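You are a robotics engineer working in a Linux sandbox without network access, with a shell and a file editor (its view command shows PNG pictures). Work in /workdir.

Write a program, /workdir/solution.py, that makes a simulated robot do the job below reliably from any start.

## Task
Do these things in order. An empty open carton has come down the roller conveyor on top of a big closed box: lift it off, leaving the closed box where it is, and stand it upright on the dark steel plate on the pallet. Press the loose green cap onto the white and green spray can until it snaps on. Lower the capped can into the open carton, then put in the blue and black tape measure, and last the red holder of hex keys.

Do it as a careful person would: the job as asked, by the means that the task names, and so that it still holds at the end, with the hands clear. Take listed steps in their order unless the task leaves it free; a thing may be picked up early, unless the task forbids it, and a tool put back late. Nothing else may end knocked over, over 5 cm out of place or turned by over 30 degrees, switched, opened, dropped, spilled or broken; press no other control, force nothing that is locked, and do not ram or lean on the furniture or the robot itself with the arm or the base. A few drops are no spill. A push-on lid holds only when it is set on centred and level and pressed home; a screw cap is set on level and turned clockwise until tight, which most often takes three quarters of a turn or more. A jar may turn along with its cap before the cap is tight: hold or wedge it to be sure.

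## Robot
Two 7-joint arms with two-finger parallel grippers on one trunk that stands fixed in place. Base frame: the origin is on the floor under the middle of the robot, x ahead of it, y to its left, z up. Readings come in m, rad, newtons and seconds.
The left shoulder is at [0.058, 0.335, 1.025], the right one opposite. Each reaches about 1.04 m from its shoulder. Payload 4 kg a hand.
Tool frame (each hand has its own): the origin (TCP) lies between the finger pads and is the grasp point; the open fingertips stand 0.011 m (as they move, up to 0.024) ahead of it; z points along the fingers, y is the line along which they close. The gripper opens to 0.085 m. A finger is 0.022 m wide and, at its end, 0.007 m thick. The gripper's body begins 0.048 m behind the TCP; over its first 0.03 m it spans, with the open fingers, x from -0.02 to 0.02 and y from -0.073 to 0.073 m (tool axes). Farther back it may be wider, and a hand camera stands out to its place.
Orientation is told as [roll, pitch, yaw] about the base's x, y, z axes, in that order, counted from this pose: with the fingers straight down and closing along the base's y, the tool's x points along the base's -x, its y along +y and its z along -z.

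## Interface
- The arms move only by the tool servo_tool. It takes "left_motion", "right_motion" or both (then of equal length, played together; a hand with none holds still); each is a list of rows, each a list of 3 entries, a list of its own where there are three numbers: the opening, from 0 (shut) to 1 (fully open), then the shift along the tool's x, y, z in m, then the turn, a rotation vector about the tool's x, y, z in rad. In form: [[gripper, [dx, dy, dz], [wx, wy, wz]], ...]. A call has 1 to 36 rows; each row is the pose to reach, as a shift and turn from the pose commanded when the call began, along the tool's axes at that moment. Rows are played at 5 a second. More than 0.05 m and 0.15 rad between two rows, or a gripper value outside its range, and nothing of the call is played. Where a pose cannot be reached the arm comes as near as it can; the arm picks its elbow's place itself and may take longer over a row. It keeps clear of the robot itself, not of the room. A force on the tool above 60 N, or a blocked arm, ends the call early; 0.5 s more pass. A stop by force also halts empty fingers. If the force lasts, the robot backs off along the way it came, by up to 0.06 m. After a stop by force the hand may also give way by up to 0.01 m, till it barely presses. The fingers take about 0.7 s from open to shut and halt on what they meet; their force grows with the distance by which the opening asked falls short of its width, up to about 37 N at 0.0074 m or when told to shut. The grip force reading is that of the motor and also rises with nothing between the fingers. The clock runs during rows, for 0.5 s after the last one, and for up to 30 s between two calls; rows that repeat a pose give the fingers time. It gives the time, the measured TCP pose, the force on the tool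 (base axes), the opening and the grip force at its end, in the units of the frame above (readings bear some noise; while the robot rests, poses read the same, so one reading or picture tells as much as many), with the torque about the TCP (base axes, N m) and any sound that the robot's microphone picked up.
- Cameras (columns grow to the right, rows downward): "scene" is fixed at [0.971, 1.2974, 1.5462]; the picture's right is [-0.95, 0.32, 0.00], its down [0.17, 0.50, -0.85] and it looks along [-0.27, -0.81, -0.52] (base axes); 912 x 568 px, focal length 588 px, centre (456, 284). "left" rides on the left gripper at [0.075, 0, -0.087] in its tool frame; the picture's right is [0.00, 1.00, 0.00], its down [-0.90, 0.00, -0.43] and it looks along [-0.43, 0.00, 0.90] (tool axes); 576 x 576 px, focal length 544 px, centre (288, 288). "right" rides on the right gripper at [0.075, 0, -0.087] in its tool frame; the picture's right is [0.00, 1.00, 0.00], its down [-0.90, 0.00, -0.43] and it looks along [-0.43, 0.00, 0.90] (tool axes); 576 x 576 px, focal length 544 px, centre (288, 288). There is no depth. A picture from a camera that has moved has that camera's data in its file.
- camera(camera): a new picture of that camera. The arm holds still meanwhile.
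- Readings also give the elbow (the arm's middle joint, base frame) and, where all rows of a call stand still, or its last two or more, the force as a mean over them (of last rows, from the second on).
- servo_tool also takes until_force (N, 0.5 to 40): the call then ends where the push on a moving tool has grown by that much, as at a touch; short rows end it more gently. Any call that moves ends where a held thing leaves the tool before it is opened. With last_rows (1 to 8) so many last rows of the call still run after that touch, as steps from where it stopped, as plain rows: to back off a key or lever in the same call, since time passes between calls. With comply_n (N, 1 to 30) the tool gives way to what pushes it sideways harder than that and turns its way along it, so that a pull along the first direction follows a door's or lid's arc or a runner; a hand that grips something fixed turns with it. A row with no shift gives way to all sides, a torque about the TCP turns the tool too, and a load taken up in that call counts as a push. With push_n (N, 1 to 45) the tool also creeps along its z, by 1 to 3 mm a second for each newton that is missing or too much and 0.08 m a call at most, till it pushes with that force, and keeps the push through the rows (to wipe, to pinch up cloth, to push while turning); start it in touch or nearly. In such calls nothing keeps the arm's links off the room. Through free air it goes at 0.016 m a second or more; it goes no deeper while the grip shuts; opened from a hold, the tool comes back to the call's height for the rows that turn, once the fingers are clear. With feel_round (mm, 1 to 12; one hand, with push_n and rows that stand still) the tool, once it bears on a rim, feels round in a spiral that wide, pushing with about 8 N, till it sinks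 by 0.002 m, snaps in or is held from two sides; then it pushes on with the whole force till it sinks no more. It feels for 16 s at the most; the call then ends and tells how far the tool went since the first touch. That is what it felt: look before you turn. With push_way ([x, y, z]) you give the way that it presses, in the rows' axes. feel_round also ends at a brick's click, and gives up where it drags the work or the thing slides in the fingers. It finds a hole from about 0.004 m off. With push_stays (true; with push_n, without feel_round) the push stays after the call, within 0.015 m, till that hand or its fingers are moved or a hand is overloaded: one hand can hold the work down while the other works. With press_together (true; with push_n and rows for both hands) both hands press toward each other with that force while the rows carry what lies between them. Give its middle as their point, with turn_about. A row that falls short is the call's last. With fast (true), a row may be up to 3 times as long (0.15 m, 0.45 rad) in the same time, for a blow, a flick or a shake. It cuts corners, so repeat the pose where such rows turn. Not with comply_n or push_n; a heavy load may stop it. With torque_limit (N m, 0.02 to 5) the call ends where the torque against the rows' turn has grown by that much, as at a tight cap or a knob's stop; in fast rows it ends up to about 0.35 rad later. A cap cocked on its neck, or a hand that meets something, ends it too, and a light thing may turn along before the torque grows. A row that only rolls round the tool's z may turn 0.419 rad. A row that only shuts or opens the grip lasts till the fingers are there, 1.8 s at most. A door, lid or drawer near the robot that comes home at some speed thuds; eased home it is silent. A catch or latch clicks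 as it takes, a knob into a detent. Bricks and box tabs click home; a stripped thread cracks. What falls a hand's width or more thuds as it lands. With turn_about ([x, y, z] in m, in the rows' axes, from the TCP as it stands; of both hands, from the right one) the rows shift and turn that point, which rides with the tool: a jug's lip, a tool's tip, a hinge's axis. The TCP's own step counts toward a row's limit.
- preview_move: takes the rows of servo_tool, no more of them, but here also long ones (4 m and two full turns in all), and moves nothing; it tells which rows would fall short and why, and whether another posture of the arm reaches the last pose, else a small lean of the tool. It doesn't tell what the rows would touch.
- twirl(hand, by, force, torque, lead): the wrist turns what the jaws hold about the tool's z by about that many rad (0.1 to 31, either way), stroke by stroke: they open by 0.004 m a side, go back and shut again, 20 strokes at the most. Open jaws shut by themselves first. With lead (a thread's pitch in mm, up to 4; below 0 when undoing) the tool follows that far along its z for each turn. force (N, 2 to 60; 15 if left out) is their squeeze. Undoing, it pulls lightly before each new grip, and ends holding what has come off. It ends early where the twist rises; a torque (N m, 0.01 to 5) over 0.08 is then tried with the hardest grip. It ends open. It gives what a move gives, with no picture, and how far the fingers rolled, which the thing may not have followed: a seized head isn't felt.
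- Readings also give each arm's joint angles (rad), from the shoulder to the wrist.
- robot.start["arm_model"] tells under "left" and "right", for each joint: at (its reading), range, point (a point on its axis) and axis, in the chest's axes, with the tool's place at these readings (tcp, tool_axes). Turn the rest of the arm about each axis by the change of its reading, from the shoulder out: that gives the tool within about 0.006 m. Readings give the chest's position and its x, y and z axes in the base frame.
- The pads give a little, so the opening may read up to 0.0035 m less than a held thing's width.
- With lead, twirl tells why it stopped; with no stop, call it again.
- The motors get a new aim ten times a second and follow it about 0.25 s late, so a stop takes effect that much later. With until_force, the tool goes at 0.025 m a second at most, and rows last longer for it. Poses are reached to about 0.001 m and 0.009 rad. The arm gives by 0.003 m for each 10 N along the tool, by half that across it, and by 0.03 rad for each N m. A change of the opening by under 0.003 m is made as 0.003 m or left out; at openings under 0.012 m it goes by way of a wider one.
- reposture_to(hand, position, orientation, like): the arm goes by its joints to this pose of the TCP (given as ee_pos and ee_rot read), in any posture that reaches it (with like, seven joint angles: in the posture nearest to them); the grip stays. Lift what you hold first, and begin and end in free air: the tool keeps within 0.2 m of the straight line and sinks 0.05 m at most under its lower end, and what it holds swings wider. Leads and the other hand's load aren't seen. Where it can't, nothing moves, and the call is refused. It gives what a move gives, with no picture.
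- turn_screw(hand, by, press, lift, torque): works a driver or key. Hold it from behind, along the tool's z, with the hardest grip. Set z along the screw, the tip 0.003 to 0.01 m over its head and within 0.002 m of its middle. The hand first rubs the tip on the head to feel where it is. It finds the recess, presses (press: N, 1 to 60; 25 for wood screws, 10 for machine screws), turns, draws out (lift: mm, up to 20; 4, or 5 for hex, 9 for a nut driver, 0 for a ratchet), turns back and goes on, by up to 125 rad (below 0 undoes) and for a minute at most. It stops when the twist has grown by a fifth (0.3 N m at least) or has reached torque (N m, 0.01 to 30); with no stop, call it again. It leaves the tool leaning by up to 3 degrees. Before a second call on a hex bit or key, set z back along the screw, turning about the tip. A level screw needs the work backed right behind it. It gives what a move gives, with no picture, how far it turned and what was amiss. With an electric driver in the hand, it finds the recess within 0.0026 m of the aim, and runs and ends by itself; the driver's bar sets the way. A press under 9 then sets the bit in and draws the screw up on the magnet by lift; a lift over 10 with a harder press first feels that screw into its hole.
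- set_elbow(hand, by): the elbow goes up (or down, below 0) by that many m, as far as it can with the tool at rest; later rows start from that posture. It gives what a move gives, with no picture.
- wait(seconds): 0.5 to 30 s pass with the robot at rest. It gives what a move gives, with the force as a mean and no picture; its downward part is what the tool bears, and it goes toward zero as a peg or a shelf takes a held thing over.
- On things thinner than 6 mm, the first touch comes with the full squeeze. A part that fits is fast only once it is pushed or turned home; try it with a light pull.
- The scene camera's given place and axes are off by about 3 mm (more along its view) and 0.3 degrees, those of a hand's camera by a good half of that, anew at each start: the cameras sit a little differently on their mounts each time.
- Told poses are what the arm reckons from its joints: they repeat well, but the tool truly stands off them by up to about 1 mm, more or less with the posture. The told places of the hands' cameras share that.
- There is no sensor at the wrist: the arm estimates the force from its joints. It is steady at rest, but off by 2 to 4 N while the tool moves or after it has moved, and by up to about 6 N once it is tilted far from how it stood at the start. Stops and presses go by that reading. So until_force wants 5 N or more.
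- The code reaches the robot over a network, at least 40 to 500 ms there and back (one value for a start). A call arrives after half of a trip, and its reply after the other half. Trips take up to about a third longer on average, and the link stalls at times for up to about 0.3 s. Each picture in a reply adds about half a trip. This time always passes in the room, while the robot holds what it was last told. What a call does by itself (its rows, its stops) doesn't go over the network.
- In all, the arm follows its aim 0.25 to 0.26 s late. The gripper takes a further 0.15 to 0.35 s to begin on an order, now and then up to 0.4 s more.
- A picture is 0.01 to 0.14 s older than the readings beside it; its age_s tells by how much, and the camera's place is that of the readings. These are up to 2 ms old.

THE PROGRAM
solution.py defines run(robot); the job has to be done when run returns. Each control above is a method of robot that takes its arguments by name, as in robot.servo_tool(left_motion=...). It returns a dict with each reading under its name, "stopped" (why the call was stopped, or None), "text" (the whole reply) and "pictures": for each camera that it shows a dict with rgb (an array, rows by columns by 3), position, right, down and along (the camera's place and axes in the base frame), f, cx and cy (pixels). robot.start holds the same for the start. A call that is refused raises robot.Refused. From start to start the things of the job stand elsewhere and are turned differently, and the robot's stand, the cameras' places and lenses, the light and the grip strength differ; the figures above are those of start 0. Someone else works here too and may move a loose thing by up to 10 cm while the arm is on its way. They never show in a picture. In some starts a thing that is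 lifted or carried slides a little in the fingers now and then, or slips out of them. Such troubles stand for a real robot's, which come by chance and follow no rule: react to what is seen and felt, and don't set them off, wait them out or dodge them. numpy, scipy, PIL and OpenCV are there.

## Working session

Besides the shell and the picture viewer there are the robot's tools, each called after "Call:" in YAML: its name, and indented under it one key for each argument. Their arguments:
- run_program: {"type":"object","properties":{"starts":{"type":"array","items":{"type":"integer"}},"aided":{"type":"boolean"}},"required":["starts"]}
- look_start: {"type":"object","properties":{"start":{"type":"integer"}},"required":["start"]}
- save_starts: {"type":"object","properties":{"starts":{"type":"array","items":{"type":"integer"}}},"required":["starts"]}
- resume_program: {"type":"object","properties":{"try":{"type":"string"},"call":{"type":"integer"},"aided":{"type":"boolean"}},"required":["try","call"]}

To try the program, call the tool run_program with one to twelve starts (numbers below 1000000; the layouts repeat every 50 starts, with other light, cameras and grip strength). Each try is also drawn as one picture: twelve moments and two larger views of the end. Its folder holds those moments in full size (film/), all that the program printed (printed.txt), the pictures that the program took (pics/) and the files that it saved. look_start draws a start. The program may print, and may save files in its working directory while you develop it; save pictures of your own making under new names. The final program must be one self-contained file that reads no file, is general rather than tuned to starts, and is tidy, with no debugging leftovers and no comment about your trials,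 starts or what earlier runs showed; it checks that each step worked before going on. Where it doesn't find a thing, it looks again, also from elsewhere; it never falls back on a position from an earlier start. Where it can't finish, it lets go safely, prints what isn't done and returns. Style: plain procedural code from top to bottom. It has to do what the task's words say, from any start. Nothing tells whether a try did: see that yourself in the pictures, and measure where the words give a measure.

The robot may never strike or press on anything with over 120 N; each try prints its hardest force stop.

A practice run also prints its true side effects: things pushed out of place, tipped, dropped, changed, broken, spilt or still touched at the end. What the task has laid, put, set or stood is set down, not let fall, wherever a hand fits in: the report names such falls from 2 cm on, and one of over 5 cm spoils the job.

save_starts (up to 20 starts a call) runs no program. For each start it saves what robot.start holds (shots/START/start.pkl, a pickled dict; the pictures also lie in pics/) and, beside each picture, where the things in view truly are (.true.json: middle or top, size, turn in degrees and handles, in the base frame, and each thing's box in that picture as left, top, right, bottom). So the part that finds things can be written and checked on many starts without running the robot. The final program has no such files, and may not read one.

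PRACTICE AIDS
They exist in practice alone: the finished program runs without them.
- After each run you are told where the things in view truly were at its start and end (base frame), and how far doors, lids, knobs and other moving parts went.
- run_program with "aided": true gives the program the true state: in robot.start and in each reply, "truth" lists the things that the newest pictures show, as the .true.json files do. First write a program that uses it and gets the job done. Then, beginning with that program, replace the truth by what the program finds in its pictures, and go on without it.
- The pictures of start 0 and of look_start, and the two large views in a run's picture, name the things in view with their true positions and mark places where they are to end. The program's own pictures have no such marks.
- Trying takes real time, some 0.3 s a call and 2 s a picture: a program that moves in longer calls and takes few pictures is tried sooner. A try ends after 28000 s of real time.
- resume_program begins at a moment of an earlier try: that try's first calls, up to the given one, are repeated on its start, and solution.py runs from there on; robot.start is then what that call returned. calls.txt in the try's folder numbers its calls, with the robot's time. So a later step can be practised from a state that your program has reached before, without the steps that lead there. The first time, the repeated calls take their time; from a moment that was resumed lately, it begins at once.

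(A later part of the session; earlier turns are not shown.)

```bash
cd /workdir && sed -n 1,300p src/d_job.py
```

```text
# ---------------------------------------------------------------- keeping track of things

def look(hand):
    picture = state["robot"].camera(camera=hand)["pictures"][hand]
    return study(picture, state["cast"][hand], fingers_from=4 * state["reading"][hand + "_grip_width"] - 0.03)


def look_over(hand, target, distance):
    """Looks down at the target from that distance, past anything that the hand holds."""
    if not held[hand]:
        swing(hand, overlook(hand, target, distance))
        return look(hand)
    swing(hand, overlook(hand, target - 0.2 * distance * flat(bearing(hand, target)), distance))
    return beyond_load(look(hand))


def in_range(points):
    return apart(points, np.zeros(2)) < 1.4


def on_plate(points):
    """Which points lie on the seen part of the plate or close to it."""
    centre, margins = state["steel"]
    cells = np.argwhere(margins > 0)[:, ::-1] - MAP_HALF
    corners = cv2.convexHull(np.vstack([cells, [0, 0]]).astype(np.int32))[:, 0] * MAP_CELL + centre[:2]
    ways = flat(np.linspace(0, 2 * np.pi, 36))[:, :2].T
    return (points[:, :2] @ ways < (corners @ ways).max(0) + 0.1).all(1)


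def notice(views, *names):
    """Looks in the views for a thing on the plate, in any of the named states; stores and gives the one that fits."""
    sightings = [(name, view, *detect(view, name, [state["plate"]], on_plate)) for name in names for view in views]
    name, view, pose, fit = max(sightings, key=lambda sighting: sighting[3] / GOOD_FIT[sighting[0]])
    if fit < GOOD_FIT[name] or name == "fallen can" and not has_green_foot(view, pose):
        return None
    if name in ("cap", "upturned cap"):
        name = "upturned cap" if is_hollow(view, pose) else "cap"
    forget(*names)
    things[name] = pose
    return name


def forget(*names):
    for name in names:
        things.pop(name, None)


def refit(views, name, pose, least, rise=0.0, sweep=np.zeros(3)):
    """The thing's pose, refined near the given one even where much of it is out of sight; None if it isn't there.

    rise is the doubt about its height, and sweep a shift by which it is also sought either way.
    """
    length, width, _ = SIZES[name]
    spread = np.array([0.004, 0.004, rise, 0.03 * (length != width)])
    seeds = pose + np.outer(np.linspace(-1, 1, 9 if sweep.any() else 3), [*sweep, 0])
    poses, fits = polish(views, name, seeds, spread, 0.002, least, 6)
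    poses, fits = polish(views, name, poses[np.argsort(-fits)[:3]], spread / 3, 0.001, least)
    return poses[fits.argmax()] if fits.max() >= 0.88 * GOOD_FIT[name] else None


def find(*names):
    """Looks for a thing where it last was and then all over the plate, checks from close by, and gives its state."""
    targets = [things[name][:3] for name in names if name in things]
    targets += [around("right", degrees, radius, state["plate"]) for degrees, radius in NEAR_LOOKS + SURVEY_LOOKS + FAR_LOOKS]
    for target in targets:
        name = notice([look_over("right", target + 0.05 * UP, 0.5)], *names)
        if name and notice([look_over("right", things[name][:3] + SIZES[name][2] * UP, 0.35)], *names):
            return next(name for name in names if name in things)
    make_room(names, 0.25)
    raise NoRoom(f"The {names[0]} is nowhere to be seen.")


def survey():
    """Finds the plate's height, its bare part, the things on it and a place for the carton."""
    views, pose, fit = [], None, 0.0
    for degrees, radius in SURVEY_LOOKS + NEAR_LOOKS + FAR_LOOKS:
        views.append(look_over("right", around("right", degrees, radius, PLATE_HEIGHTS.mean()), 0.63))
        pose, fit = max((pose, fit), detect(views[-1], "cap", PLATE_HEIGHTS, in_range), key=lambda sighting: sighting[1])
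        if fit >= GOOD_FIT["cap"] and len(views) >= len(SURVEY_LOOKS):
            break
    else:
        raise Mishap("The cap is nowhere to be seen.")
    things["cap"], state["plate"] = pose, pose[2]
    state["steel"] = pose[:3].copy(), bare_steel(views, pose[:3])
    for name in ("key holder", "tape", "can"):
        if not notice(views, name):
            find(name)
    state["stand"] = carton_stand()


def set_plate_height(height):
    state["plate"] = height
    for pose in things.values():
        pose[2] = height


# ---------------------------------------------------------------- the carton

def drawn_back(hand, pose, distance):
    point, axes = pose
    return within_reach(hand, point - distance * axes[:, 2], axes), axes


def rest_pose(hand, degrees):
    return around(hand, degrees, 0.46, 1.2), tool_axes(np.radians(degrees), 0.1)


def park(hand):
    """Opens the hand, draws it off a carton wall that it may be on and takes it to its own side."""
    rest = rest_pose(hand, 45 if hand == "left" else -45)
    grip(hand, 0.06)
    if tool_pose(hand)[0][2] < 1.15:
        move(hand, drawn_back(hand, tool_pose(hand), 0.1), speed=0.6)
    if not is_at(hand, rest):
        swing(hand, rest)


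def find_carton():
    """Finds the carton in two views from different places."""
    top = CARTON_HEIGHTS.mean() + CARTON[2]
    looks = [(hand, around(hand, degrees, radius, top)) for hand, spots in (("left", CARTON_LOOKS), ("right", SURVEY_LOOKS))
             for degrees, radius in spots]
    if "carton" in things:
        looks.insert(0, ("left" if things["carton"][1] > 0.1 else "right", things["carton"][:3] * LEVEL + top * UP))
    for hand, target in looks:
        views, poses = [], []
        for distance in (0.58, 0.48, 0.55):
            views.append(look_over(hand, target, distance))
            pose, fit = detect(views[-1], "carton", CARTON_HEIGHTS, in_range)
            if fit < GOOD_FIT["carton"]:
                break
            poses.append(pose)
            target = pose[:3] + CARTON[2] * UP
            if len(views) > 1:
                trials, _ = polish(views[-2:], "carton", np.repeat(poses, 6, 0), [0.006, 0.006, 0.025, 0.03], 0.003, rounds=8)
                trials, fits = polish(views[-2:], "carton", trials, [0.002, 0.002, 0.005, 0.01], 0.001)
                fits *= trials[:, 2] > CARTON_HEIGHTS[0] - 0.015
                if fits.max() >= GOOD_FIT["carton"]:
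                    things["carton"] = trials[fits.argmax()]
                    return
    raise Mishap("The carton is not to be seen standing upright.")


def close_on_wall(hand, carton, tilt):
    """Looks at the wall from beside and from over it, slides the open fingers down over it and shuts them."""
    point, axes = drawn_back(hand, wall_hold(hand, carton, tilt), 0.13)
    views = []
    for aside in (0.08, 0.0):
        move(hand, (within_reach(hand, point + aside * axes[:, 1], axes), axes))
        views.insert(0, look(hand))
    carton = refit(views, "carton", carton, 0.24, rise=0.003, sweep=0.035 * UP)
    if carton is None:
        raise Mishap("The carton is no longer where it was.")
    point, axes = wall_hold(hand, carton, tilt)
    move(hand, drawn_back(hand, (point, axes), 0.065), speed=0.6)
    stopped = slide(hand, point - tool_pose(hand)[0], until_force=8)
    if (stopped and np.linalg.norm(point - tool_pose(hand)[0]) > 0.012) or not 0.004 < grip(hand, 0) < 0.03:
        park(hand)
        raise Mishap(f"The {hand} hand missed the carton's wall.")
    held[hand] = "carton"
    state["wall tilt"] = tilt


def lift_carton():
    """Lifts the carton: off the closed box with the left hand, or with the right hand where it has come down on the plate."""
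    find_carton()
    hand, tilts = ("right", [RIGHT_WALL_TILT]) if on_plate(things["carton"][None])[0] else ("left", LEFT_WALL_TILTS)
    park("left" if hand == "right" else "right")
    options = []
    for carton in (things["carton"], things["carton"] + [0, 0, 0, np.pi]):
        for tilt in tilts:
            point, axes = wall_hold(hand, carton, tilt)
            options.append((min(ease(hand, point, axes), 0.4) - 0.1 * tilt - 3 * apart(point, SHOULDER[hand]), carton, tilt))
    _, carton, tilt = max(options, key=lambda option: option[0])
    swing(hand, drawn_back(hand, wall_hold(hand, carton, tilt), 0.2))
    close_on_wall(hand, carton, tilt)
    point, axes = tool_pose(hand)
    clear = point + 0.03 * UP + 0.01 * flat(carton[3] - np.pi / 2)
    raised = clear + 0.18 * UP + 0.02 * flat(carton[3] - np.pi / 2) - np.outer(np.arange(0, 0.3, 0.02), flat(bearing(hand, point)))
    raised = raised[np.argmax(np.minimum(ease(hand, raised, np.tile(axes, (len(raised), 1, 1))), 0.2))]
    state["way back"][hand] = [(raised, axes), (clear, axes)]
    move(hand, (clear, axes), speed=0.3)
    move(hand, (raised, axes), speed=0.6)


def hand_over():
    """The left hand brings the carton before the chest, where the right hand takes it by a long wall."""
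    tilt = state["wall tilt"]
    carton = np.append(HANDOVER + (state["plate"] + CARRY_HEIGHT) * UP, 0.0)
    meeting = wall_hold("left", carton, tilt)
    if not is_at("left", meeting):
        way = (around("left", -10, 0.4, tool_pose("left")[0][2]), tool_axes(np.radians(-70), tilt))
        state["way back"]["left"].insert(0, way)
        move("left", way, meeting, speed=0.7)
    grip("right", 0.07)
    close_on_wall("right", carton, RIGHT_WALL_TILT)


def move_carton():
    """Takes the carton off the closed box and stands it on the plate."""
    if not any(held.values()):
        park("left")
        park("right")
        lift_carton()
    if not held["right"]:
        hand_over()
    point, axes = wall_hold("right", state["stand"], RIGHT_WALL_TILT)
    state["way back"]["right"] = [(point + CARRY_HEIGHT * UP, axes), (point + 0.05 * UP, axes)]
    park("left")
    move("right", *state["way back"]["right"], speed=0.7)
    if not lower("right", point[2]):
        move("right", state["way back"]["right"][0], speed=0.6)
        raise Mishap("The carton did not come to rest on the plate.")
    things["carton"] = state["stand"].copy()
    leave_carton()
    state["carton stands"] = True


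def leave_carton():
    """Takes the right hand off the carton's wall and sees that the carton stands."""
    grip("right", 0.06)
    move("right", drawn_back("right", tool_pose("right"), 0.1), speed=0.6)
    check_carton()


def check_carton():
    """Makes sure that the carton stands upright on the plate, notes where it and its contents are, and gives the view."""
    rise()
    before = target = things["carton"]
    packed = contents()
    for distance in (0.45, 0.55, 0.5):
        view = look_over("right", target[:3] + CARTON[2] * UP, distance)
        pose, fit = detect(view, "carton", [state["plate"]], on_plate)
        if fit >= GOOD_FIT["carton"] * (0.7 if held["right"] else 1):
            turn = wrap(2 * (pose[3] - before[3])) / 2
            for name in ["carton", *packed]:
                things[name] = np.append(pose[:3] + yawed(turn) @ (things[name] - before)[:3], things[name][3] + turn)
            for name in packed:
                notice([view], name)
            return view
        target = target if pose is None else pose
    raise Mishap("The carton does not stand upright on the plate.")


def make_room(names, within):
    """If a second try has found no room, drags the carton away from a named thing that is within that gap of it."""
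    if state["least gap"] > 0 or held["right"] or not state["carton stands"]:
        return
    gap, outward = min([nearest_wall(things[name]) for name in names if name in things], key=lambda wall: wall[0])
    if gap > within:
        return
    check_carton()
    packed = ["carton", *contents()]
    carton, shift = carton_retreat(outward, packed + list(names))
    swing("right", drawn_back("right", wall_hold("right", carton, RIGHT_WALL_TILT), 0.2))
    grip("right", 0.06)
    close_on_wall("right", carton, RIGHT_WALL_TILT)
    start = tool_pose("right")[0]
    slide("right", shift, step=0.004, until_force=15)
    for name in packed:
        things[name][:2] += (tool_pose("right")[0] - start)[:2]
    leave_carton()


# ---------------------------------------------------------------- the things on the plate

def rise():
    """Takes the right hand straight up until it and its load are over everything on the plate; an empty hand opens."""
    point, axes = tool_pose("right")
    height = free_height(held["right"])
    if point[2] < height - 0.006:
        move("right", (within_reach("right", point * LEVEL + height * UP, axes), axes), speed=0.7)
    if not held["right"]:
        grip("right", FULL_OPENING)


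def carry(end):
    """Takes the right hand's load to a tool pose, no higher over the plate than the things along the way ask."""
    name, start = held["right"], tool_pose("right")
    points, axes = map(np.array, zip(start, *leg("right", start, (end[0] * LEVEL + start[0][2] * UP, end[1]), 0.8)))
    offsets, radii = bulk(name, axes, True)
    berth = np.minimum(0.025 + 0.3 * apart(points, start[0]), 0.06)
    heights = np.linspace(start[0][2], max(start[0][2], free_height(name)), 18)
    in_the_way = [clearance(points[:, None] * LEVEL + (height + berth - 0.025)[:, None, None] * UP + offsets, radii, [name]) < berth
                  for height in heights[:-1]]
    needed = np.maximum.accumulate(heights[np.sum(in_the_way, 0)])
    points[:, 2] = np.append(needed[1:], needed[-1])
    move("right", *zip(points, axes), end, speed=0.85)


def come_close(name, hold, tilt):
    """Brings the open hand before a thing, making sure from high up and from close by that it is still there."""
    planned = things[name].copy()
    for close in (False, True):
        axes, _, ready, above = way_in(name, things[name] + hold, tilt, False)
        move("right", (ready if close else above, axes))
        pose = refit([look("right")], name, things[name], 0.6, rise=0.002 * (close and name == "cap"), sweep=0.06 * flat(planned[3]))
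        if pose is None or apart(pose, planned) > 0.02:
```

```bash
cd /workdir && sed -n 300,600p src/d_job.py; cat src/z_dev.py
```

```text
        if pose is None or apart(pose, planned) > 0.02:
            raise Mishap(f"The {name} is no longer where it was.")
        things[name] = pose


def take(name, hold, tilt):
    """Grips a thing and lifts it off what it rests on."""
    length, width, _ = SIZES[name]
    skew, cap_was_on = abs(np.sin(hold[3])) * (length != width), state["cap on"]
    grip("right", FULL_OPENING if skew > 0.1 else approach_opening(name))
    come_close(name, hold, tilt)
    if name == "cap":
        set_plate_height(things[name][2])
    axes, goal, ready, _ = way_in(name, things[name] + hold, tilt, False)
    move("right", (ready, axes))
    stopped = slide("right", goal - tool_pose("right")[0], until_force=8)
    if stopped and np.linalg.norm(goal - tool_pose("right")[0]) > 0.008:
        raise Mishap(f"The fingers met something on their way to the {name}.")
    excess = grip("right", width - SQUEEZES.get(name.split()[-1], FIRM_SQUEEZE)) - width
    if is_empty("right") or excess > 0.012 + 0.03 * skew or cap_was_on and not state["cap on"]:
        grip("right", approach_opening(name))
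        raise Mishap(f"The fingers did not close well on the {name}.")
    held["right"], state["tilt"] = name, tilt
    axes, goal, _, above = way_in(name, things[name] + hold, tilt, True)
    state["way back"]["right"] = [(above, axes), (goal + 0.045 * UP, axes)]
    move("right", (goal + 0.045 * UP, axes), speed=0.4)


def set_down(name, places):
    """Lowers the held thing onto the best of the places until it rests there, and lets go."""
    pose, worth = best_place(name, places, state["tilt"])
    if worth <= 0:
        raise NoRoom(f"There is no room for the {name}.")
    axes, goal, ready, above = way_in(name, pose, state["tilt"], True)
    carry((ready, axes))
    if not lower("right", goal[2]):
        state["blocked"].append(pose)
        raise Mishap(f"The {name} did not come to rest where it should.")
    grip("right", state["reading"]["right_grip_width"] + 0.014)
    forget(name)
    things[name.replace("righted ", "")] = pose
    move("right", (ready, axes), (above, axes), speed=0.6)
    grip("right", FULL_OPENING)


def tumble(name):
    """Gives a fallen cap or can a quarter turn by changing the hand's tilt, or first lays it where that can be done."""
    turned, *tilts = TUMBLES[name]
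    first_tilt, last_tilt = np.radians(tilts)
    one_way = name == "fallen can"
    holds = ways_to_hold(name)[:1 if one_way else None]
    merits = merit(name, things[name] + holds, first_tilt, False)
    if merits.max() > 0.1:
        hold = holds[merits.argmax()]
        take(name, hold, first_tilt)
        things[turned] = things.pop(name)
        name = held["right"] = turned
        state["tilt"] = last_tilt
    else:
        hold, tilt = nearer_hold(name)
        take(name, hold, tilt)
    poses, liking = near_places(name, widest_turn=1.8)
    if name in TUMBLES:
        liking += 10 * np.minimum(merit(name, poses - one_way * hold * [0, 0, 0, 1], first_tilt, False), 0.5)
    set_down(name, (poses, liking))


def stand_up(*names):
    """Finds the cap or the can in any of its states and turns it until it stands upright."""
    for _ in range(6):
        name = find(*names)
        if name not in TUMBLES:
            return
        tumble(name)
    raise Mishap(f"The {names[0]} does not stand upright.")


def seat_cap():
    """Sets the cap on the can, aiming by a view that shows them both."""
    if not held["right"]:
        hold, tilt, worth = best_hold("cap", cap_seats(), TILTS, ignore=["can"])
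        if worth <= 0:
            make_room(["cap", "can"], 0.09)
            raise NoRoom("There is no way to bring the cap to the can.")
        take("cap", hold, tilt)
    tilt = state["tilt"]
    axes = tool_axes(best_place("cap", cap_seats(), tilt, ["can"])[0][3], tilt)
    lookout = things["can"][:3] + SIZES["can"][2] * UP - axes @ [0.042 - 0.01 * tilt, 0, 0.11 + 0.06 * tilt]
    carry((within_reach("right", lookout, axes), axes))
    view = look("right")
    half_slid = np.append(tool_pose("right")[0] - (hold_height("cap", tilt) + 0.013) * UP, 0)
    cap = refit([view], "cap", half_slid, 0.25, rise=0.002, sweep=0.018 * UP)
    if cap is None:
        set_down("cap", near_places("cap"))
        raise Mishap("The cap does not sit right in the fingers.")
    can = refit([beyond_load(view)], "can", things["can"], 0.6)
    if can is None:
        raise Mishap("The can is no longer where it was.")
    home = tool_pose("right")[0] + can[:3] + CAP_SEAT * UP - cap[:3] - SQUEEZED_CAP_SHIFT * flat(tool_angles(axes)[0])
    move("right", (home + 0.05 * UP, axes), speed=0.6)
    if slide("right", home + 0.018 * UP - tool_pose("right")[0], until_force=7):
        rise()
        set_down("cap", near_places("cap"))
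        raise Mishap("The cap met the can too early.")
    if not slide("right", home - 0.018 * UP - tool_pose("right")[0], step=0.002, until_force=6):
        raise Mishap("The cap did not meet the can.")
    grip("right", FULL_OPENING)
    forget("cap", "can")
    things["capped can"] = can
    rise()


def hold_on_can():
    """The hold and tool tilt for working on the cap that sits on the can."""
    hold, tilt, worth = best_hold("capped can", (things["capped can"] + ways_to_hold("capped can"), 0.0), TILTS)
    if worth <= 0:
        make_room(["capped can"], 0.09)
        raise NoRoom("The cap on the can is out of reach.")
    return hold, tilt


def press_cap():
    """Presses on the middle of the seated cap with the fingertips until it snaps."""
    hold, tilt = hold_on_can()
    come_close("capped can", hold, tilt)
    grip("right", 0.03)
    axes = tool_pose("right")[1]
    fingertip = axes @ [-0.011 * (tilt > 0), 0, 0.024]
    top = things["capped can"][:3] + SIZES["capped can"][2] * UP
    move("right", (top - fingertip + 0.018 * UP, axes), speed=0.5)
    for force in (16, 24, 34):
        touched = slide("right", -0.054 * UP, step=0.0015, until_force=force)
        if not touched or state["cap on"]:
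            break
    top_height = (tool_pose("right")[0] + fingertip)[2]
    if not touched or not state["cap on"] or abs(top_height - top[2]) > 0.012:
        raise Mishap("The cap did not snap on.")
    set_plate_height(top_height - SIZES["capped can"][2])


def restore_can_and_cap():
    """After a mishap, finds the can and its cap anew, takes a loose cap off the can and stands up whichever has fallen."""
    forget("lying can")
    if held["right"] and (held["right"] != "cap" or state["tilt"] < 0):
        set_down(held["right"], near_places(held["right"]))
    can = find(*CAN_STATES) if held["right"] else find(*CAN_STATES, "capped can")
    if can == "capped can":
        forget(*CAP_STATES)
        take(can, *hold_on_can())
        things["can"], things["cap"], held["right"] = things[can].copy(), things.pop(can), "cap"
    if can != "can" and held["right"]:
        set_down("cap", near_places("cap"))
    if not held["right"]:
        stand_up(*CAP_STATES)
    if can == "fallen can":
        stand_up(*CAN_STATES)


def cap_can():
    """Sets the cap on the can and presses it home, unless it is on already."""
    if state["cap on"]:
        return
    rise()
    if state["retries"]:
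        restore_can_and_cap()
    seat_cap()
    press_cap()


def rake(name):
    """Draws a far thing nearer with the fingertips; tells whether there was a way to do so."""
    way = rake_way(name) if apart(things[name], SHOULDER["right"]) > 0.72 else None
    if way:
        axes, over, behind, end = way
        grip("right", RAKE_OPENING)
        move("right", (end * LEVEL + free_height(None) * UP, axes), (over, axes), speed=0.7)
        if not slide("right", behind - tool_pose("right")[0], until_force=8):
            slide("right", end - behind, step=0.004, until_force=15)
        slide("right", 0.015 * UP - 0.08 * (end - behind))
        rise()
    return way is not None


def nearer_hold(name):
    """The hold and tool tilt for bringing a thing to a free place within easy reach."""
    hold, tilt, worth = best_hold(name, near_places(name), TILTS[:2] + FAR_TILTS, SKEWS)
    if worth <= 0:
        if not rake(name):
            make_room([name], 0.09)
        raise NoRoom(f"The {name} is out of reach.")
    return hold, tilt


def pack(*names):
    """Puts a thing, in whichever of the named states it is, into the carton; a far one is first brought nearer."""
    cap_can()
    rise()
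    if state["retries"]:
        check_carton()
    name = held["right"] or (find(*names) if state["retries"] else names[0])
    for _ in range(3):
        if not held["right"]:
            fell, inside = state.pop("fell", False), in_carton(things[name])
            if inside and not fell:
                return
            hold, tilt, worth = best_hold(name, carton_places(name), TILTS)
            if inside and worth < 0.2:
                return
            state["fetching"] = worth <= 0 or worth < 0.25 and apart(things[name], SHOULDER["right"]) > 0.68 and not inside
            take(name, *(nearer_hold(name) if state["fetching"] else (hold, tilt)))
        if state["fetching"]:
            set_down(name, near_places(name))
            name = find(*names)
        else:
            set_down(name, carton_places(name))
            name = notice([check_carton()], *names) or find(*names)
    if not in_carton(things[name]):
        raise NoRoom(f"The {name} is not in the carton.")


# ---------------------------------------------------------------- the job

def put_back(hand):
    """Sets what the hand holds down where it came from, or else on what lies under it."""
    try:
        move(hand, *state["way back"][hand], speed=0.6)
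    except Mishap as mishap:
        print(mishap)
    if held[hand] and slide(hand, -0.3 * UP, step=0.003, until_force=6):
        grip(hand, min(state["reading"][hand + "_grip_width"] + 0.04, FULL_OPENING))


def clear_hands():
    """Lets go of everything safely and takes both hands out of the way."""
    for hand in SHOULDER:
        if held[hand]:
            if hand == "right":
                rise()
            put_back(hand)
        if not held[hand]:
            if hand == "right" and "plate" in state:
                rise()
            park(hand)


def free_arms():
    """Turns both wrists away from their stops, with the left hand out of the right one's way."""
    move("left", rest_pose("left", 25))
    move("right", rest_pose("right", 10))


def attempt(step, *arguments):
    """Does a step, taking it up again after each mishap; tells whether it was done."""
    state["least gap"] = 0.002
    for state["retries"] in range(ATTEMPTS):
        try:
            step(*arguments)
            return True
        except (Mishap, state["robot"].Refused) as mishap:
            print(mishap)
            if isinstance(mishap, NoRoom):
                state["least gap"] = max(state["least gap"] - 0.002, -0.006)
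    return False


def run(robot):
    state.clear()
    things.clear()
    held.update(left=None, right=None)
    state.update({"robot": robot, "reading": robot.start, "carton stands": False, "cap on": False, "way back": {}, "blocked": [],
                  "opening": {hand: FULL_OPENING for hand in SHOULDER},
                  "cast": {hand: colour_cast(robot.start["pictures"][hand]) for hand in SHOULDER}})
    steps = [("freeing the arms", free_arms), ("looking over the plate", survey), ("moving the carton", move_carton),
             ("capping the can", cap_can), ("packing the can", pack, "capped can", "lying can"),
             ("packing the tape measure", pack, "tape", "lying tape"), ("packing the hex keys", pack, "key holder")]
    for number, (_, step, *arguments) in enumerate(steps):
        if not attempt(step, *arguments):
            attempt(clear_hands)
            print("Not done:", ", ".join(entry[0] for entry in steps[number:]))
            return
    print("All done.")


# ---- development logging
import pickle as _pk, traceback as _tb
_NM={'cap':'lid','lying cap':'lid','upturned cap':'lid','can':'chain lube can','capped can':'chain lube can','tape':'tape measure','key holder':'hex key set','lying can':'chain lube can','fallen can':'chain lube can','lying tape':'tape measure','carton':'open cardboard box'}
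_T={}; _PICS=[]
def _log(*a):
    open('log.txt','a').write('%6.1f '%state['reading'].get('time',0)+' '.join(str(np.round(x,3)) if isinstance(x,(np.ndarray,float,np.floating)) else str(x) for x in a)+'\n')
def _err(name,pose):
    t=_T.get(_NM[name])
    if pose is None or t is None: return ''
    z=t['foot_top_z'][0]; return 'err %s yaw %.0f tilt %s'%(np.round((pose[:3]-[*t['centre'][:2],z])*1000,1),np.degrees(wrap(2*(pose[3]-np.radians(t['yaw']))))/2*(SIZES[name][0]!=SIZES[name][1]),t.get('tilt'))
class _Robot:
    def __init__(s,r): s.r=r; s.start=r.start; s.Refused=r.Refused; s.n=0
    def __getattr__(s,k):
        def f(**kw):
            try: r=getattr(s.r,k)(**kw)
            except s.r.Refused as e: _log('REFUSED',k,e); raise
            s.n+=1
            if k=='camera':
                _T.clear(); _T.update({t['name']:t for t in r.get('truth',[])}); p=r['pictures'][kw['camera']]
                _PICS.append((s.n,kw['camera'],dict({a:b for a,b in p.items() if a!='rgb'},cast=state['cast'][kw['camera']]),cv2.imencode('.png',p['rgb'])[1],r.get('truth'),state['reading'][kw['camera']+'_grip_width']))
                _log('#%d'%s.n,'PIC',kw['camera'])
            else:
                h=kw.get('hand') or ('left' if 'left_motion' in kw else 'right'); state['reading']=r
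                _log('#%d'%s.n,k[:5],h[0],len(kw.get(h+'_motion',[])),np.array(r[h+'_ee_pos']),'w%.4f/%.0f'%(r[h+'_grip_width'],r[h+'_finger_force']),'F',np.round(r[h+'_contact_force']),'q',np.round(r[h+'_joint angles'],1),r.get('heard') or '',r['stopped'] or '')
            return r
        return f
_detect,_polish,_refit,_run,_best_hold,_best_place,_attempt=detect,polish,refit,run,best_hold,best_place,attempt
def detect(view,name,heights,allowed):
    pose,fit=_detect(view,name,heights,allowed)
    if pose is not None: _log('   detect',name,'%.2f'%fit,pose,_err(name,pose))
    return pose,fit
def polish(*a,**k):
    r=_polish(*a,**k); state['_last']=(r[0][r[1].argmax()],r[1].max()); return r
def refit(views,name,*a,**k):
    r=_refit(views,name,*a,**k); pose,fit=state['_last']; _log('   refit',name,'%.2f'%fit,pose,_err(name,pose)); return r
def best_hold(name,*a,**k):
    r=_best_hold(name,*a,**k); _log('   hold',name,r[0],'tilt %.0f worth %.2f'%(np.degrees(r[1]),r[2])); return r
def attempt(step,*a):
    _log('STEP',step.__name__,*a); return _attempt(step,*a)
_sph=set_plate_height
def set_plate_height(h): _log('   plate err %.1f'%((h-.728)*1000)); _sph(h)
def _init(s,m): Exception.__init__(s,m); _log('MISHAP',m)
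Mishap.__init__=_init
def run(robot):
    try: _run(_Robot(robot))
    except Exception: print(_tb.format_exc()[-600:]); _log(_tb.format_exc())
    _pk.dump(_PICS,open('pics.pkl','wb'))
```

Call:
run_program:
  starts: [128,129,130,131,132,133,134,135,136,137,138,139]
  aided: true

```text
start 128: the program ran to its end; ended at 336 s after 127 calls; force stops 0; side effects: none; picture: runs/049_start128/film.png
truly, at the start (base frame, m): open cardboard box middle [0.264, 0.99, 0.93], turned -90.0 degrees; steel plate top [1.04, -0.2, 0.728], turned -90.0 degrees; chain lube can middle [0.483, -0.052, 0.809], turned -104.0 degrees; tape measure middle [0.708, 0.175, 0.761], turned -167.0 degrees; hex key set middle [0.866, 0.025, 0.742], turned -143.0 degrees; cardboard box middle [0.267, 0.992, 0.695], turned -90.0 degrees
truly, at the end (base frame, m): open cardboard box middle [0.654, -0.435, 0.818], turned 89.0 degrees; steel plate top [1.04, -0.2, 0.728], turned -90.0 degrees; chain lube can middle [0.61, -0.36, 0.815], turned -180.0 degrees; tape measure middle [0.707, -0.529, 0.767], turned 134.0 degrees; hex key set middle [0.688, -0.397, 0.748], turned -91.0 degrees; cardboard box middle [0.267, 0.992, 0.695], turned -90.0 degrees; lid middle [0.61, -0.36, 0.887], turned 178.0 degrees
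All done.

start 129: the program ran to its end; ended at 315 s after 145 calls; force stops 0; side effects: none; picture: runs/049_start129/film.png
truly, at the start (base frame, m): open cardboard box middle [0.922, 0.478, 0.93], turned -135.0 degrees; steel plate top [0.63, -0.912, 0.728], turned -135.0 degrees; chain lube can middle [0.7, -0.351, 0.809], turned -163.0 degrees; tape measure middle [0.621, -0.423, 0.761], turned -88.0 degrees; hex key set middle [0.793, -0.556, 0.742], turned -22.0 degrees; cardboard box middle [0.926, 0.477, 0.695], turned -135.0 degrees
truly, at the end (base frame, m): open cardboard box middle [0.322, -0.805, 0.818], turned 89.0 degrees; steel plate top [0.63, -0.912, 0.728], turned -135.0 degrees; chain lube can middle [0.368, -0.721, 0.815], turned 151.0 degrees; tape measure middle [0.298, -0.865, 0.767], turned -1.0 degrees; hex key set middle [0.285, -0.79, 0.748], turned -46.0 degrees; cardboard box middle [0.926, 0.477, 0.695], turned -135.0 degrees; lid middle [0.368, -0.721, 0.887], turned 165.0 degrees
All done.

start 130: the program ran to its end; ended at 341 s after 167 calls; force stops 0; side effects: none; picture: runs/049_start130/film.png
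truly, at the start (base frame, m): open cardboard box middle [0.922, 0.478, 0.93], turned -135.0 degrees; steel plate top [0.629, -0.912, 0.728], turned -135.0 degrees; chain lube can middle [0.4, -0.507, 0.809], turned 139.0 degrees; tape measure middle [0.595, -0.474, 0.761], turned 4.0 degrees; hex key set middle [0.499, -0.638, 0.742], turned -109.0 degrees; cardboard box middle [0.926, 0.477, 0.695], turned -135.0 degrees
truly, at the end (base frame, m): open cardboard box middle [0.291, -0.828, 0.818], turned 109.0 degrees; steel plate top [0.629, -0.912, 0.728], turned -135.0 degrees; chain lube can middle [0.311, -0.74, 0.815], turned 143.0 degrees; tape measure middle [0.344, -0.853, 0.767], turned -116.0 degrees; hex key set middle [0.272, -0.832, 0.752], turned -71.0 degrees; cardboard box middle [0.926, 0.477, 0.695], turned -135.0 degrees; lid middle [0.311, -0.74, 0.887], turned 90.0 degrees
The cap slipped out of the right hand.
The key holder slipped out of the right hand.
All done.

start 131: the program ran to its end; ended at 290 s after 125 calls; force stops 0; side effects: none; picture: runs/049_start131/film.png
truly, at the start (base frame, m): open cardboard box middle [0.887, 0.443, 0.93], turned -135.0 degrees; steel plate top [0.594, -0.947, 0.728], turned -135.0 degrees; chain lube can middle [0.581, -0.445, 0.809], turned 81.0 degrees; tape measure middle [0.708, -0.515, 0.761], turned -165.0 degrees; hex key set middle [0.401, -0.445, 0.742], turned 114.0 degrees; cardboard box middle [0.89, 0.442, 0.695], turned -135.0 degrees
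truly, at the end (base frame, m): open cardboard box middle [0.321, -0.819, 0.818], turned 89.0 degrees; steel plate top [0.594, -0.947, 0.728], turned -135.0 degrees; chain lube can middle [0.361, -0.736, 0.815], turned 50.0 degrees; tape measure middle [0.341, -0.875, 0.767], turned 45.0 degrees; hex key set middle [0.297, -0.806, 0.748], turned 90.0 degrees; cardboard box middle [0.89, 0.442, 0.695], turned -135.0 degrees; lid middle [0.361, -0.736, 0.887], turned 179.0 degrees
All done.

start 132: the program ran to its end; ended at 374 s after 182 calls; force stops 0; side effects: none; picture: runs/049_start132/film.png
truly, at the start (base frame, m): open cardboard box middle [0.314, 0.89, 0.93], turned -90.0 degrees; steel plate top [1.09, -0.3, 0.728], turned -90.0 degrees; chain lube can middle [0.636, -0.194, 0.809], turned -93.0 degrees; tape measure middle [0.919, 0.093, 0.761], turned -149.0 degrees; hex key set middle [0.808, 0.136, 0.742], turned 69.0 degrees; cardboard box middle [0.317, 0.892, 0.695], turned -90.0 degrees
truly, at the end (base frame, m): open cardboard box middle [0.699, -0.514, 0.818], turned 89.0 degrees; steel plate top [1.09, -0.3, 0.728], turned -90.0 degrees; chain lube can middle [0.641, -0.447, 0.815], turned -108.0 degrees; tape measure middle [0.743, -0.516, 0.767], turned -136.0 degrees; hex key set middle [0.689, -0.584, 0.748], turned -1.0 degrees; cardboard box middle [0.317, 0.892, 0.695], turned -90.0 degrees; lid middle [0.641, -0.447, 0.887], turned -130.0 degrees
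The key holder slipped out of the right hand.
The key holder slipped out of the right hand.
All done.

start 133: the program ran to its end; ended at 283 s after 127 calls; force stops 0; side effects: none; picture: runs/049_start133/film.png
truly, at the start (base frame, m): open cardboard box middle [0.264, 0.99, 0.93], turned -90.0 degrees; steel plate top [1.04, -0.2, 0.728], turned -90.0 degrees; chain lube can middle [0.704, -0.087, 0.809], turned 88.0 degrees; tape measure middle [0.693, 0.054, 0.761], turned 16.0 degrees; hex key set middle [0.497, -0.067, 0.742], turned 24.0 degrees; cardboard box middle [0.267, 0.992, 0.695], turned -90.0 degrees
truly, at the end (base frame, m): open cardboard box middle [0.654, -0.425, 0.818], turned 89.0 degrees; steel plate top [1.04, -0.2, 0.728], turned -90.0 degrees; chain lube can middle [0.593, -0.362, 0.815], turned 73.0 degrees; tape measure middle [0.63, -0.485, 0.767], turned -46.0 degrees; hex key set middle [0.676, -0.427, 0.748], turned -91.0 degrees; cardboard box middle [0.267, 0.992, 0.695], turned -90.0 degrees; lid middle [0.593, -0.362, 0.887], turned -135.0 degrees
All done.

start 134: the program ran to its end; ended at 331 s after 145 calls; force stops 0; side effects: none; picture: runs/049_start134/film.png
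truly, at the start (base frame, m): open cardboard box middle [0.364, 0.74, 0.93], turned -90.0 degrees; steel plate top [1.14, -0.45, 0.728], turned -90.0 degrees; chain lube can middle [0.86, -0.14, 0.809], turned 101.0 degrees; tape measure middle [0.81, -0.231, 0.761], turned 158.0 degrees; hex key set middle [0.958, -0.015, 0.742], turned -99.0 degrees; cardboard box middle [0.367, 0.742, 0.695], turned -90.0 degrees
truly, at the end (base frame, m): open cardboard box middle [0.755, -0.532, 0.818], turned 89.0 degrees; steel plate top [1.14, -0.45, 0.728], turned -90.0 degrees; chain lube can middle [0.695, -0.467, 0.815], turned 85.0 degrees; tape measure middle [0.775, -0.559, 0.767], turned 179.0 degrees; hex key set middle [0.711, -0.602, 0.748], turned 179.0 degrees; cardboard box middle [0.367, 0.742, 0.695], turned -90.0 degrees; lid middle [0.695, -0.467, 0.887], turned -122.0 degrees
All done.

start 135: the program ran to its end; ended at 298 s after 125 calls; force stops 0; side effects: none; picture: runs/049_start135/film.png
truly, at the start (base frame, m): open cardboard box middle [0.922, 0.478, 0.93], turned -135.0 degrees; steel plate top [0.629, -0.912, 0.728], turned -135.0 degrees; chain lube can middle [0.631, -0.454, 0.809], turned 12.0 degrees; tape measure middle [0.683, -0.383, 0.761], turned 123.0 degrees; hex key set middle [0.719, -0.609, 0.742], turned 14.0 degrees; cardboard box middle [0.926, 0.477, 0.695], turned -135.0 degrees
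truly, at the end (base frame, m): open cardboard box middle [0.355, -0.789, 0.818], turned 79.0 degrees; steel plate top [0.629, -0.912, 0.728], turned -135.0 degrees; chain lube can middle [0.329, -0.701, 0.815], turned -28.0 degrees; tape measure middle [0.313, -0.82, 0.767], turned 124.0 degrees; hex key set middle [0.386, -0.788, 0.748], turned -101.0 degrees; cardboard box middle [0.926, 0.477, 0.695], turned -135.0 degrees; lid middle [0.329, -0.701, 0.887], turned 155.0 degrees
All done.

start 136: the program ran to its end; ended at 291 s after 126 calls; force stops 0; side effects: none; picture: runs/049_start136/film.png
truly, at the start (base frame, m): open cardboard box middle [0.922, 0.478, 0.93], turned -135.0 degrees; steel plate top [0.629, -0.912, 0.728], turned -135.0 degrees; chain lube can middle [0.453, -0.415, 0.809], turned -7.0 degrees; tape measure middle [0.774, -0.39, 0.761], turned -3.0 degrees; hex key set middle [0.524, -0.598, 0.742], turned -148.0 degrees; cardboard box middle [0.926, 0.477, 0.695], turned -135.0 degrees
truly, at the end (base frame, m): open cardboard box middle [0.305, -0.812, 0.818], turned 109.0 degrees; steel plate top [0.629, -0.912, 0.728], turned -135.0 degrees; chain lube can middle [0.317, -0.724, 0.815], turned -17.0 degrees; tape measure middle [0.345, -0.859, 0.767], turned -116.0 degrees; hex key set middle [0.282, -0.817, 0.748], turned 109.0 degrees; cardboard box middle [0.926, 0.477, 0.695], turned -135.0 degrees; lid middle [0.317, -0.724, 0.887], turned -175.0 degrees
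All done.

start 137: the program ran to its end; ended at 319 s after 143 calls; force stops 0; side effects: none; picture: runs/049_start137/film.png
truly, at the start (base frame, m): open cardboard box middle [0.922, 0.478, 0.93], turned -135.0 degrees; steel plate top [0.629, -0.912, 0.728], turned -135.0 degrees; chain lube can middle [0.531, -0.435, 0.809], turned -82.0 degrees; tape measure middle [0.621, -0.478, 0.761], turned -129.0 degrees; hex key set middle [0.77, -0.477, 0.742], turned 4.0 degrees; cardboard box middle [0.926, 0.477, 0.695], turned -135.0 degrees
truly, at the end (base frame, m): open cardboard box middle [0.354, -0.795, 0.818], turned 79.0 degrees; steel plate top [0.629, -0.912, 0.728], turned -135.0 degrees; chain lube can middle [0.325, -0.704, 0.815], turned -124.0 degrees; tape measure middle [0.309, -0.826, 0.767], turned 124.0 degrees; hex key set middle [0.382, -0.801, 0.748], turned -101.0 degrees; cardboard box middle [0.926, 0.477, 0.695], turned -135.0 degrees; lid middle [0.325, -0.704, 0.887], turned 158.0 degrees
The key holder slipped out of the right hand.
All done.

start 138: the program ran to its end; ended at 312 s after 142 calls; force stops 0; side effects: none; picture: runs/049_start138/film.png
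truly, at the start (base frame, m): open cardboard box middle [0.922, 0.478, 0.93], turned -135.0 degrees; steel plate top [0.63, -0.912, 0.728], turned -135.0 degrees; chain lube can middle [0.607, -0.356, 0.809], turned 64.0 degrees; tape measure middle [0.719, -0.326, 0.761], turned 48.0 degrees; hex key set middle [0.389, -0.426, 0.742], turned -67.0 degrees; cardboard box middle [0.926, 0.477, 0.695], turned -135.0 degrees
truly, at the end (base frame, m): open cardboard box middle [0.321, -0.803, 0.818], turned 109.0 degrees; steel plate top [0.63, -0.912, 0.728], turned -135.0 degrees; chain lube can middle [0.332, -0.711, 0.815], turned 39.0 degrees; tape measure middle [0.359, -0.834, 0.767], turned -117.0 degrees; hex key set middle [0.29, -0.793, 0.748], turned -71.0 degrees; cardboard box middle [0.926, 0.477, 0.695], turned -135.0 degrees; lid middle [0.332, -0.711, 0.887], turned 141.0 degrees
The fingers met something on their way to the key holder.
All done.

start 139: the program ran to its end; ended at 281 s after 125 calls; force stops 0; side effects: none; picture: runs/049_start139/film.png
truly, at the start (base frame, m): open cardboard box middle [0.922, 0.478, 0.93], turned -135.0 degrees; steel plate top [0.629, -0.912, 0.728], turned -135.0 degrees; chain lube can middle [0.687, -0.327, 0.809], turned -57.0 degrees; tape measure middle [0.658, -0.546, 0.761], turned 168.0 degrees; hex key set middle [0.459, -0.518, 0.742], turned 170.0 degrees; cardboard box middle [0.926, 0.477, 0.695], turned -135.0 degrees
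truly, at the end (base frame, m): open cardboard box middle [0.336, -0.804, 0.818], turned 79.0 degrees; steel plate top [0.629, -0.912, 0.728], turned -135.0 degrees; chain lube can middle [0.306, -0.716, 0.815], turned -112.0 degrees; tape measure middle [0.293, -0.84, 0.767], turned 124.0 degrees; hex key set middle [0.365, -0.795, 0.748], turned 79.0 degrees; cardboard box middle [0.926, 0.477, 0.695], turned -135.0 degrees; lid middle [0.306, -0.716, 0.887], turned 155.0 degrees
All done.
```

```bash
cd /workdir && grep -n -B14 -A14 "MISHAP" runs/049_start138/log.txt | cut -c1-200; echo; grep -n -B6 -A22 "MISHAP The key" runs/049_start130/log.txt | cut -c1-200
```

```text
153- 242.5    detect tape 0.51 [ 0.357 -0.835  0.727  1.108] err [-1.5 -1.  -7. ] yaw 1 tilt 1
154- 242.5    detect tape 0.51 [ 0.357 -0.835  0.727  1.108] err [-1.5 -1.  -7. ] yaw 1 tilt 1
155- 242.5    detect lying tape 0.08 [ 0.358 -0.84   0.727  4.087] err [-1.3 -6.1 -7. ] yaw -9 tilt 1
156- 242.5 STEP pack key holder
157- 242.5    hold key holder [-0.     0.     0.     3.142] tilt 0 worth 0.71
158- 247.6 #110 servo r 1 [ 0.318 -0.807  1.248] w0.0704/0 F [ 1. -1. -1.] q [-1.1  0.3  0.   0.8 -0.   1.6  0. ]  
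159- 250.5 #111 servo r 12 [ 0.383 -0.416  0.977] w0.0704/0 F [-0. -0. -1.] q [-0.5  0.2 -0.2  1.9  0.   1.1 -1. ]  
160- 250.5 #112 PIC right
161- 250.5    refit key holder 0.50 [ 0.387 -0.427  0.727  1.977] err [-1.7 -0.8 -1. ] yaw 0 tilt 0
162- 252.3 #113 servo r 4 [ 0.388 -0.427  0.832] w0.0704/0 F [-0. -1.  0.] q [-0.4  0.4 -0.2  2.1  0.1  0.6 -1. ]  
163- 252.3 #114 PIC right
164- 252.3    refit key holder 0.48 [ 0.388 -0.428  0.727  1.98 ] err [-1.4 -2.  -1. ] yaw 0 tilt 0
165- 253.5 #115 servo r 1 [ 0.388 -0.428  0.832] w0.0704/0 F [ 0. -0. -1.] q [-0.4  0.4 -0.2  2.2  0.1  0.6 -1. ]  
166- 257.0 #116 servo r 16 [ 0.388 -0.428  0.771] w0.0704/0 F [-0. -1.  1.] q [-0.4  0.6 -0.1  2.2  0.2  0.3 -1. ]  stopped in row 15 (right hand): the force on the tool changed by as much as was aske
167: 257.0 MISHAP The fingers met something on their way to the key holder.
168- 259.7 #117 servo r 7 [ 0.388 -0.428  0.976] w0.0704/0 F [ 1.  0. -1.] q [-0.4  0.2 -0.2  1.9  0.   1.  -0.9]  
169- 260.9 #118 servo r 1 [ 0.388 -0.428  0.976] w0.0851/0 F [ 1.  0. -1.] q [-0.4  0.2 -0.2  1.9  0.   1.  -0.9]  
170- 264.3 #119 repos r 0 [ 0.318 -0.807  1.247] w0.0851/0 F [ 1. -0. -0.] q [-1.1  0.3  0.   0.8 -0.   1.6  0. ]  
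171- 264.3 #120 PIC right
172- 264.3    detect carton 0.45 [ 0.318 -0.807  0.727  1.899] err [-3.3 -3.8 -1. ] yaw -0 tilt 0
173- 264.3    detect capped can 0.51 [ 0.329 -0.71   0.727  0.   ] err [-2.9  1.4 -7. ] yaw -0 tilt 0
174- 264.3    detect tape 0.51 [ 0.357 -0.835  0.727  1.105] err [-1.8 -1.3 -7. ] yaw 0 tilt 1
175- 268.5 #121 repos r 0 [ 0.507 -0.461  1.147] w0.0851/0 F [ 0. -2. -1.] q [-0.3  0.3 -0.   1.1  0.   1.6  0. ]  
176- 268.5 #122 PIC right
177- 268.5    detect key holder 0.42 [ 0.432 -0.458  0.727  2.019] err [-2.  -0.9 -1. ] yaw -0 tilt 0
178- 271.7 #123 repos r 0 [ 0.483 -0.475  0.99 ] w0.0851/0 F [ 1.  0. -1.] q [-0.3  0.3  0.   1.7 -0.   1.1  0. ]  
179- 271.7 #124 PIC right
180- 271.7    detect key holder 0.42 [ 0.43  -0.457  0.727  2.02 ] err [-3.5 -0.  -1. ] yaw -0 tilt 0
181- 271.7    hold key holder [-0.     0.     0.     3.142] tilt 0 worth 0.70

203- 274.9 #136 servo r 1 [ 0.502 -0.639  0.831] w0.0704/0 F [-2. -0.  2.] q [-0.6  0.8  0.1  1.5 -0.1  0.9 -1.2]  
204- 278.7 #137 servo r 16 [ 0.502 -0.639  0.755] w0.0704/0 F [-1. -0.  2.] q [-0.6  0.9  0.1  1.5 -0.1  0.8 -1.2]  
205- 280.3 #138 servo r 1 [ 0.502 -0.639  0.756] w0.0360/41 F [-2. -1.  1.] q [-0.6  0.9  0.1  1.5 -0.1  0.8 -1.2]  
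206- 281.4 #139 servo r 3 [ 0.503 -0.639  0.802] w0.0360/41 F [-0.  2. -2.] q [-0.6  0.8  0.1  1.5 -0.1  0.9 -1.2]  
207- 283.0 #140 servo r 15 [ 0.496 -0.644  0.908] w0.0228/0 F [-2.  0. -1.] q [-0.6  0.7  0.1  1.4 -0.   1.1 -1.2]  stopped in row 4 (right hand): the held thing left the tool; the commanded pose is n
208- 284.6 #141 wait r 0 [ 0.496 -0.644  0.908] w0.0228/0 F [-2.  0. -1.] q [-0.6  0.7  0.1  1.4 -0.   1.1 -1.2]  
209: 284.6 MISHAP The key holder slipped out of the right hand.
210- 285.7 #142 servo r 3 [ 0.496 -0.644  0.978] w0.0228/0 F [-1. -0.  0.] q [-0.6  0.6  0.1  1.3 -0.   1.3 -1.2]  
211- 287.3 #143 servo r 1 [ 0.496 -0.644  0.976] w0.0848/0 F [-0.  0. -0.] q [-0.6  0.6  0.1  1.3 -0.   1.3 -1.2]  
212- 291.7 #144 repos r 0 [ 0.295 -0.831  1.248] w0.0848/0 F [-1.  1.  1.] q [-1.1  0.4  0.   0.8 -0.   1.6  0. ]  
213- 291.7 #145 PIC right
214- 291.7    detect carton 0.40 [ 0.296 -0.831  0.727  1.903] err [ 4.8 -3.1 -1. ] yaw 0 tilt 0
215- 291.7    detect capped can 0.59 [ 0.315 -0.737  0.727  0.   ] err [ 3.7  1.8 -7. ] yaw 0 tilt 0
216- 291.7    detect tape 0.51 [ 0.348 -0.853  0.727  1.112] err [ 4.   0.4 -7. ] yaw -0 tilt 1
217- 295.2 #146 repos r 0 [ 0.499 -0.646  1.167] w0.0848/0 F [-2.  1.  1.] q [-0.6  0.3  0.   1.2 -0.   1.3  0. ]  
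218- 295.2 #147 PIC right
219- 295.2    detect key holder 0.47 [ 0.567 -0.678  0.727  1.019] err [ 1.3  3.7 -1. ] yaw 0 tilt 90
220- 298.9 #148 repos r 0 [ 0.528 -0.652  0.991] w0.0848/0 F [-2. -0.  1.] q [-0.6  0.4  0.   1.7 -0.   0.5  0. ]  
221- 298.9 #149 PIC right
222- 298.9    detect key holder 0.40 [ 0.566 -0.681  0.727  1.022] err [ 0.   1.3 -1. ] yaw 1 tilt 90
223- 298.9    hold key holder [0.    0.    0.    3.142] tilt 0 worth 0.95
224- 303.0 #150 servo r 1 [ 0.529 -0.652  0.991] w0.0700/0 F [-2. -0.  1.] q [-0.6  0.4  0.   1.7 -0.   0.5  0. ]  
225- 306.4 #151 servo r 13 [ 0.566 -0.68   0.978] w0.0700/0 F [-2. -0.  2.] q [-0.4  0.8  0.4  0.9 -0.3  1.5 -1.4]  
226- 306.4 #152 PIC right
227- 306.4    refit key holder 0.49 [ 0.573 -0.682  0.727  1.022] err [ 6.9  0.1 -1. ] yaw 1 tilt 90
228- 308.4 #153 servo r 4 [ 0.573 -0.681  0.83 ] w0.0700/0 F [-3.  1.  1.] q [-0.4  0.9  0.4  1.1 -0.3  1.2 -1.3]  
229- 308.4 #154 PIC right
230- 308.4    refit key holder 0.43 [ 0.575 -0.678  0.727  1.023] err [ 8.9  3.8 -1. ] yaw 1 tilt 90
231- 309.8 #155 servo r 1 [ 0.574 -0.678  0.831] w0.0700/0 F [-3.  0.  1.] q [-0.4  0.9  0.4  1.1 -0.3  1.2 -1.3]  
```

```bash
cd /workdir; cat tr.py; cat runs/049_start138/printed.txt; ls runs/049_start138
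```

```text
import sys,time,glob,pickle
from lib import *
from mon import mon
exec(''.join(open('/workdir/src/'+f).read() for f in('a_base.py','b_see.py','c_plan.py','d_job.py')))
NM={'cap':'lid','lying cap':'lid','upturned cap':'lid','can':'chain lube can','capped can':'chain lube can','tape':'tape measure','key holder':'hex key set','lying can':'chain lube can','fallen can':'chain lube can','lying tape':'tape measure','carton':'open cardboard box'}
import functools
@functools.lru_cache(None)
def casts(run):
    S=pickle.load(open('/workdir/shots/%d/start.pkl'%int(run.split('start')[1]),'rb')); return {h:colour_cast(S['pictures'][h]) for h in SHOULDER}
def pics(run):
    for n,h,p,png,tr,w in pickle.load(open(f'/workdir/runs/{run}/pics.pkl','rb')):
        yield n,h,dict(p,rgb=cv2.imdecode(png,1),cast=p.get('cast',None) if 'cast' in p else casts(run)[h]),{t['name']:t for t in tr or []},w
def pic(run,k): return next(x for x in pics(run) if x[0]==k)
def view(p,w): return study(p,p['cast'],4*w-.03)
def tp(T,n): t=T[NM[n]]; return np.array([*t['centre'][:2],t['foot_top_z'][0],np.radians(t['yaw'])])
def draw(v,n,pose,im=None,col=(0,255,255)):
    im=v['rgb'][:,:,::-1].copy() if im is None else im
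    for o in LOOKS[n][0]:
        for p in silhouette(v,o,pose[None])[0][0]:
            if abs(p)<3000: cv2.circle(im,(int(p.real),int(p.imag)),2,col,-1)
    return im
def runs(pat): return [f.split('/')[-2] for f in sorted(glob.glob(f'/workdir/runs/{pat}/pics.pkl'))]
def sheet(ims,cols=4,size=384,out='/workdir/v/m.png'):
    ims=[cv2.resize(i,(size,size),interpolation=cv2.INTER_AREA) for i in ims]
    while len(ims)%cols: ims.append(ims[0]*0)
    cv2.imwrite(out,np.vstack([np.hstack(ims[i:i+cols]) for i in range(0,len(ims),cols)]))
def show(run,ks,cols=4,size=384):
    sheet([cv2.putText(p['rgb'][:,:,::-1].copy(),str(n),(5,25),0,.8,(0,255,255),2) for n,h,p,T,w in pics(run) if n in ks],cols,size)
The fingers met something on their way to the key holder.
All done.
calls.txt
film
film.png
log.txt
pics
pics.pkl
printed.txt
solution.py
```

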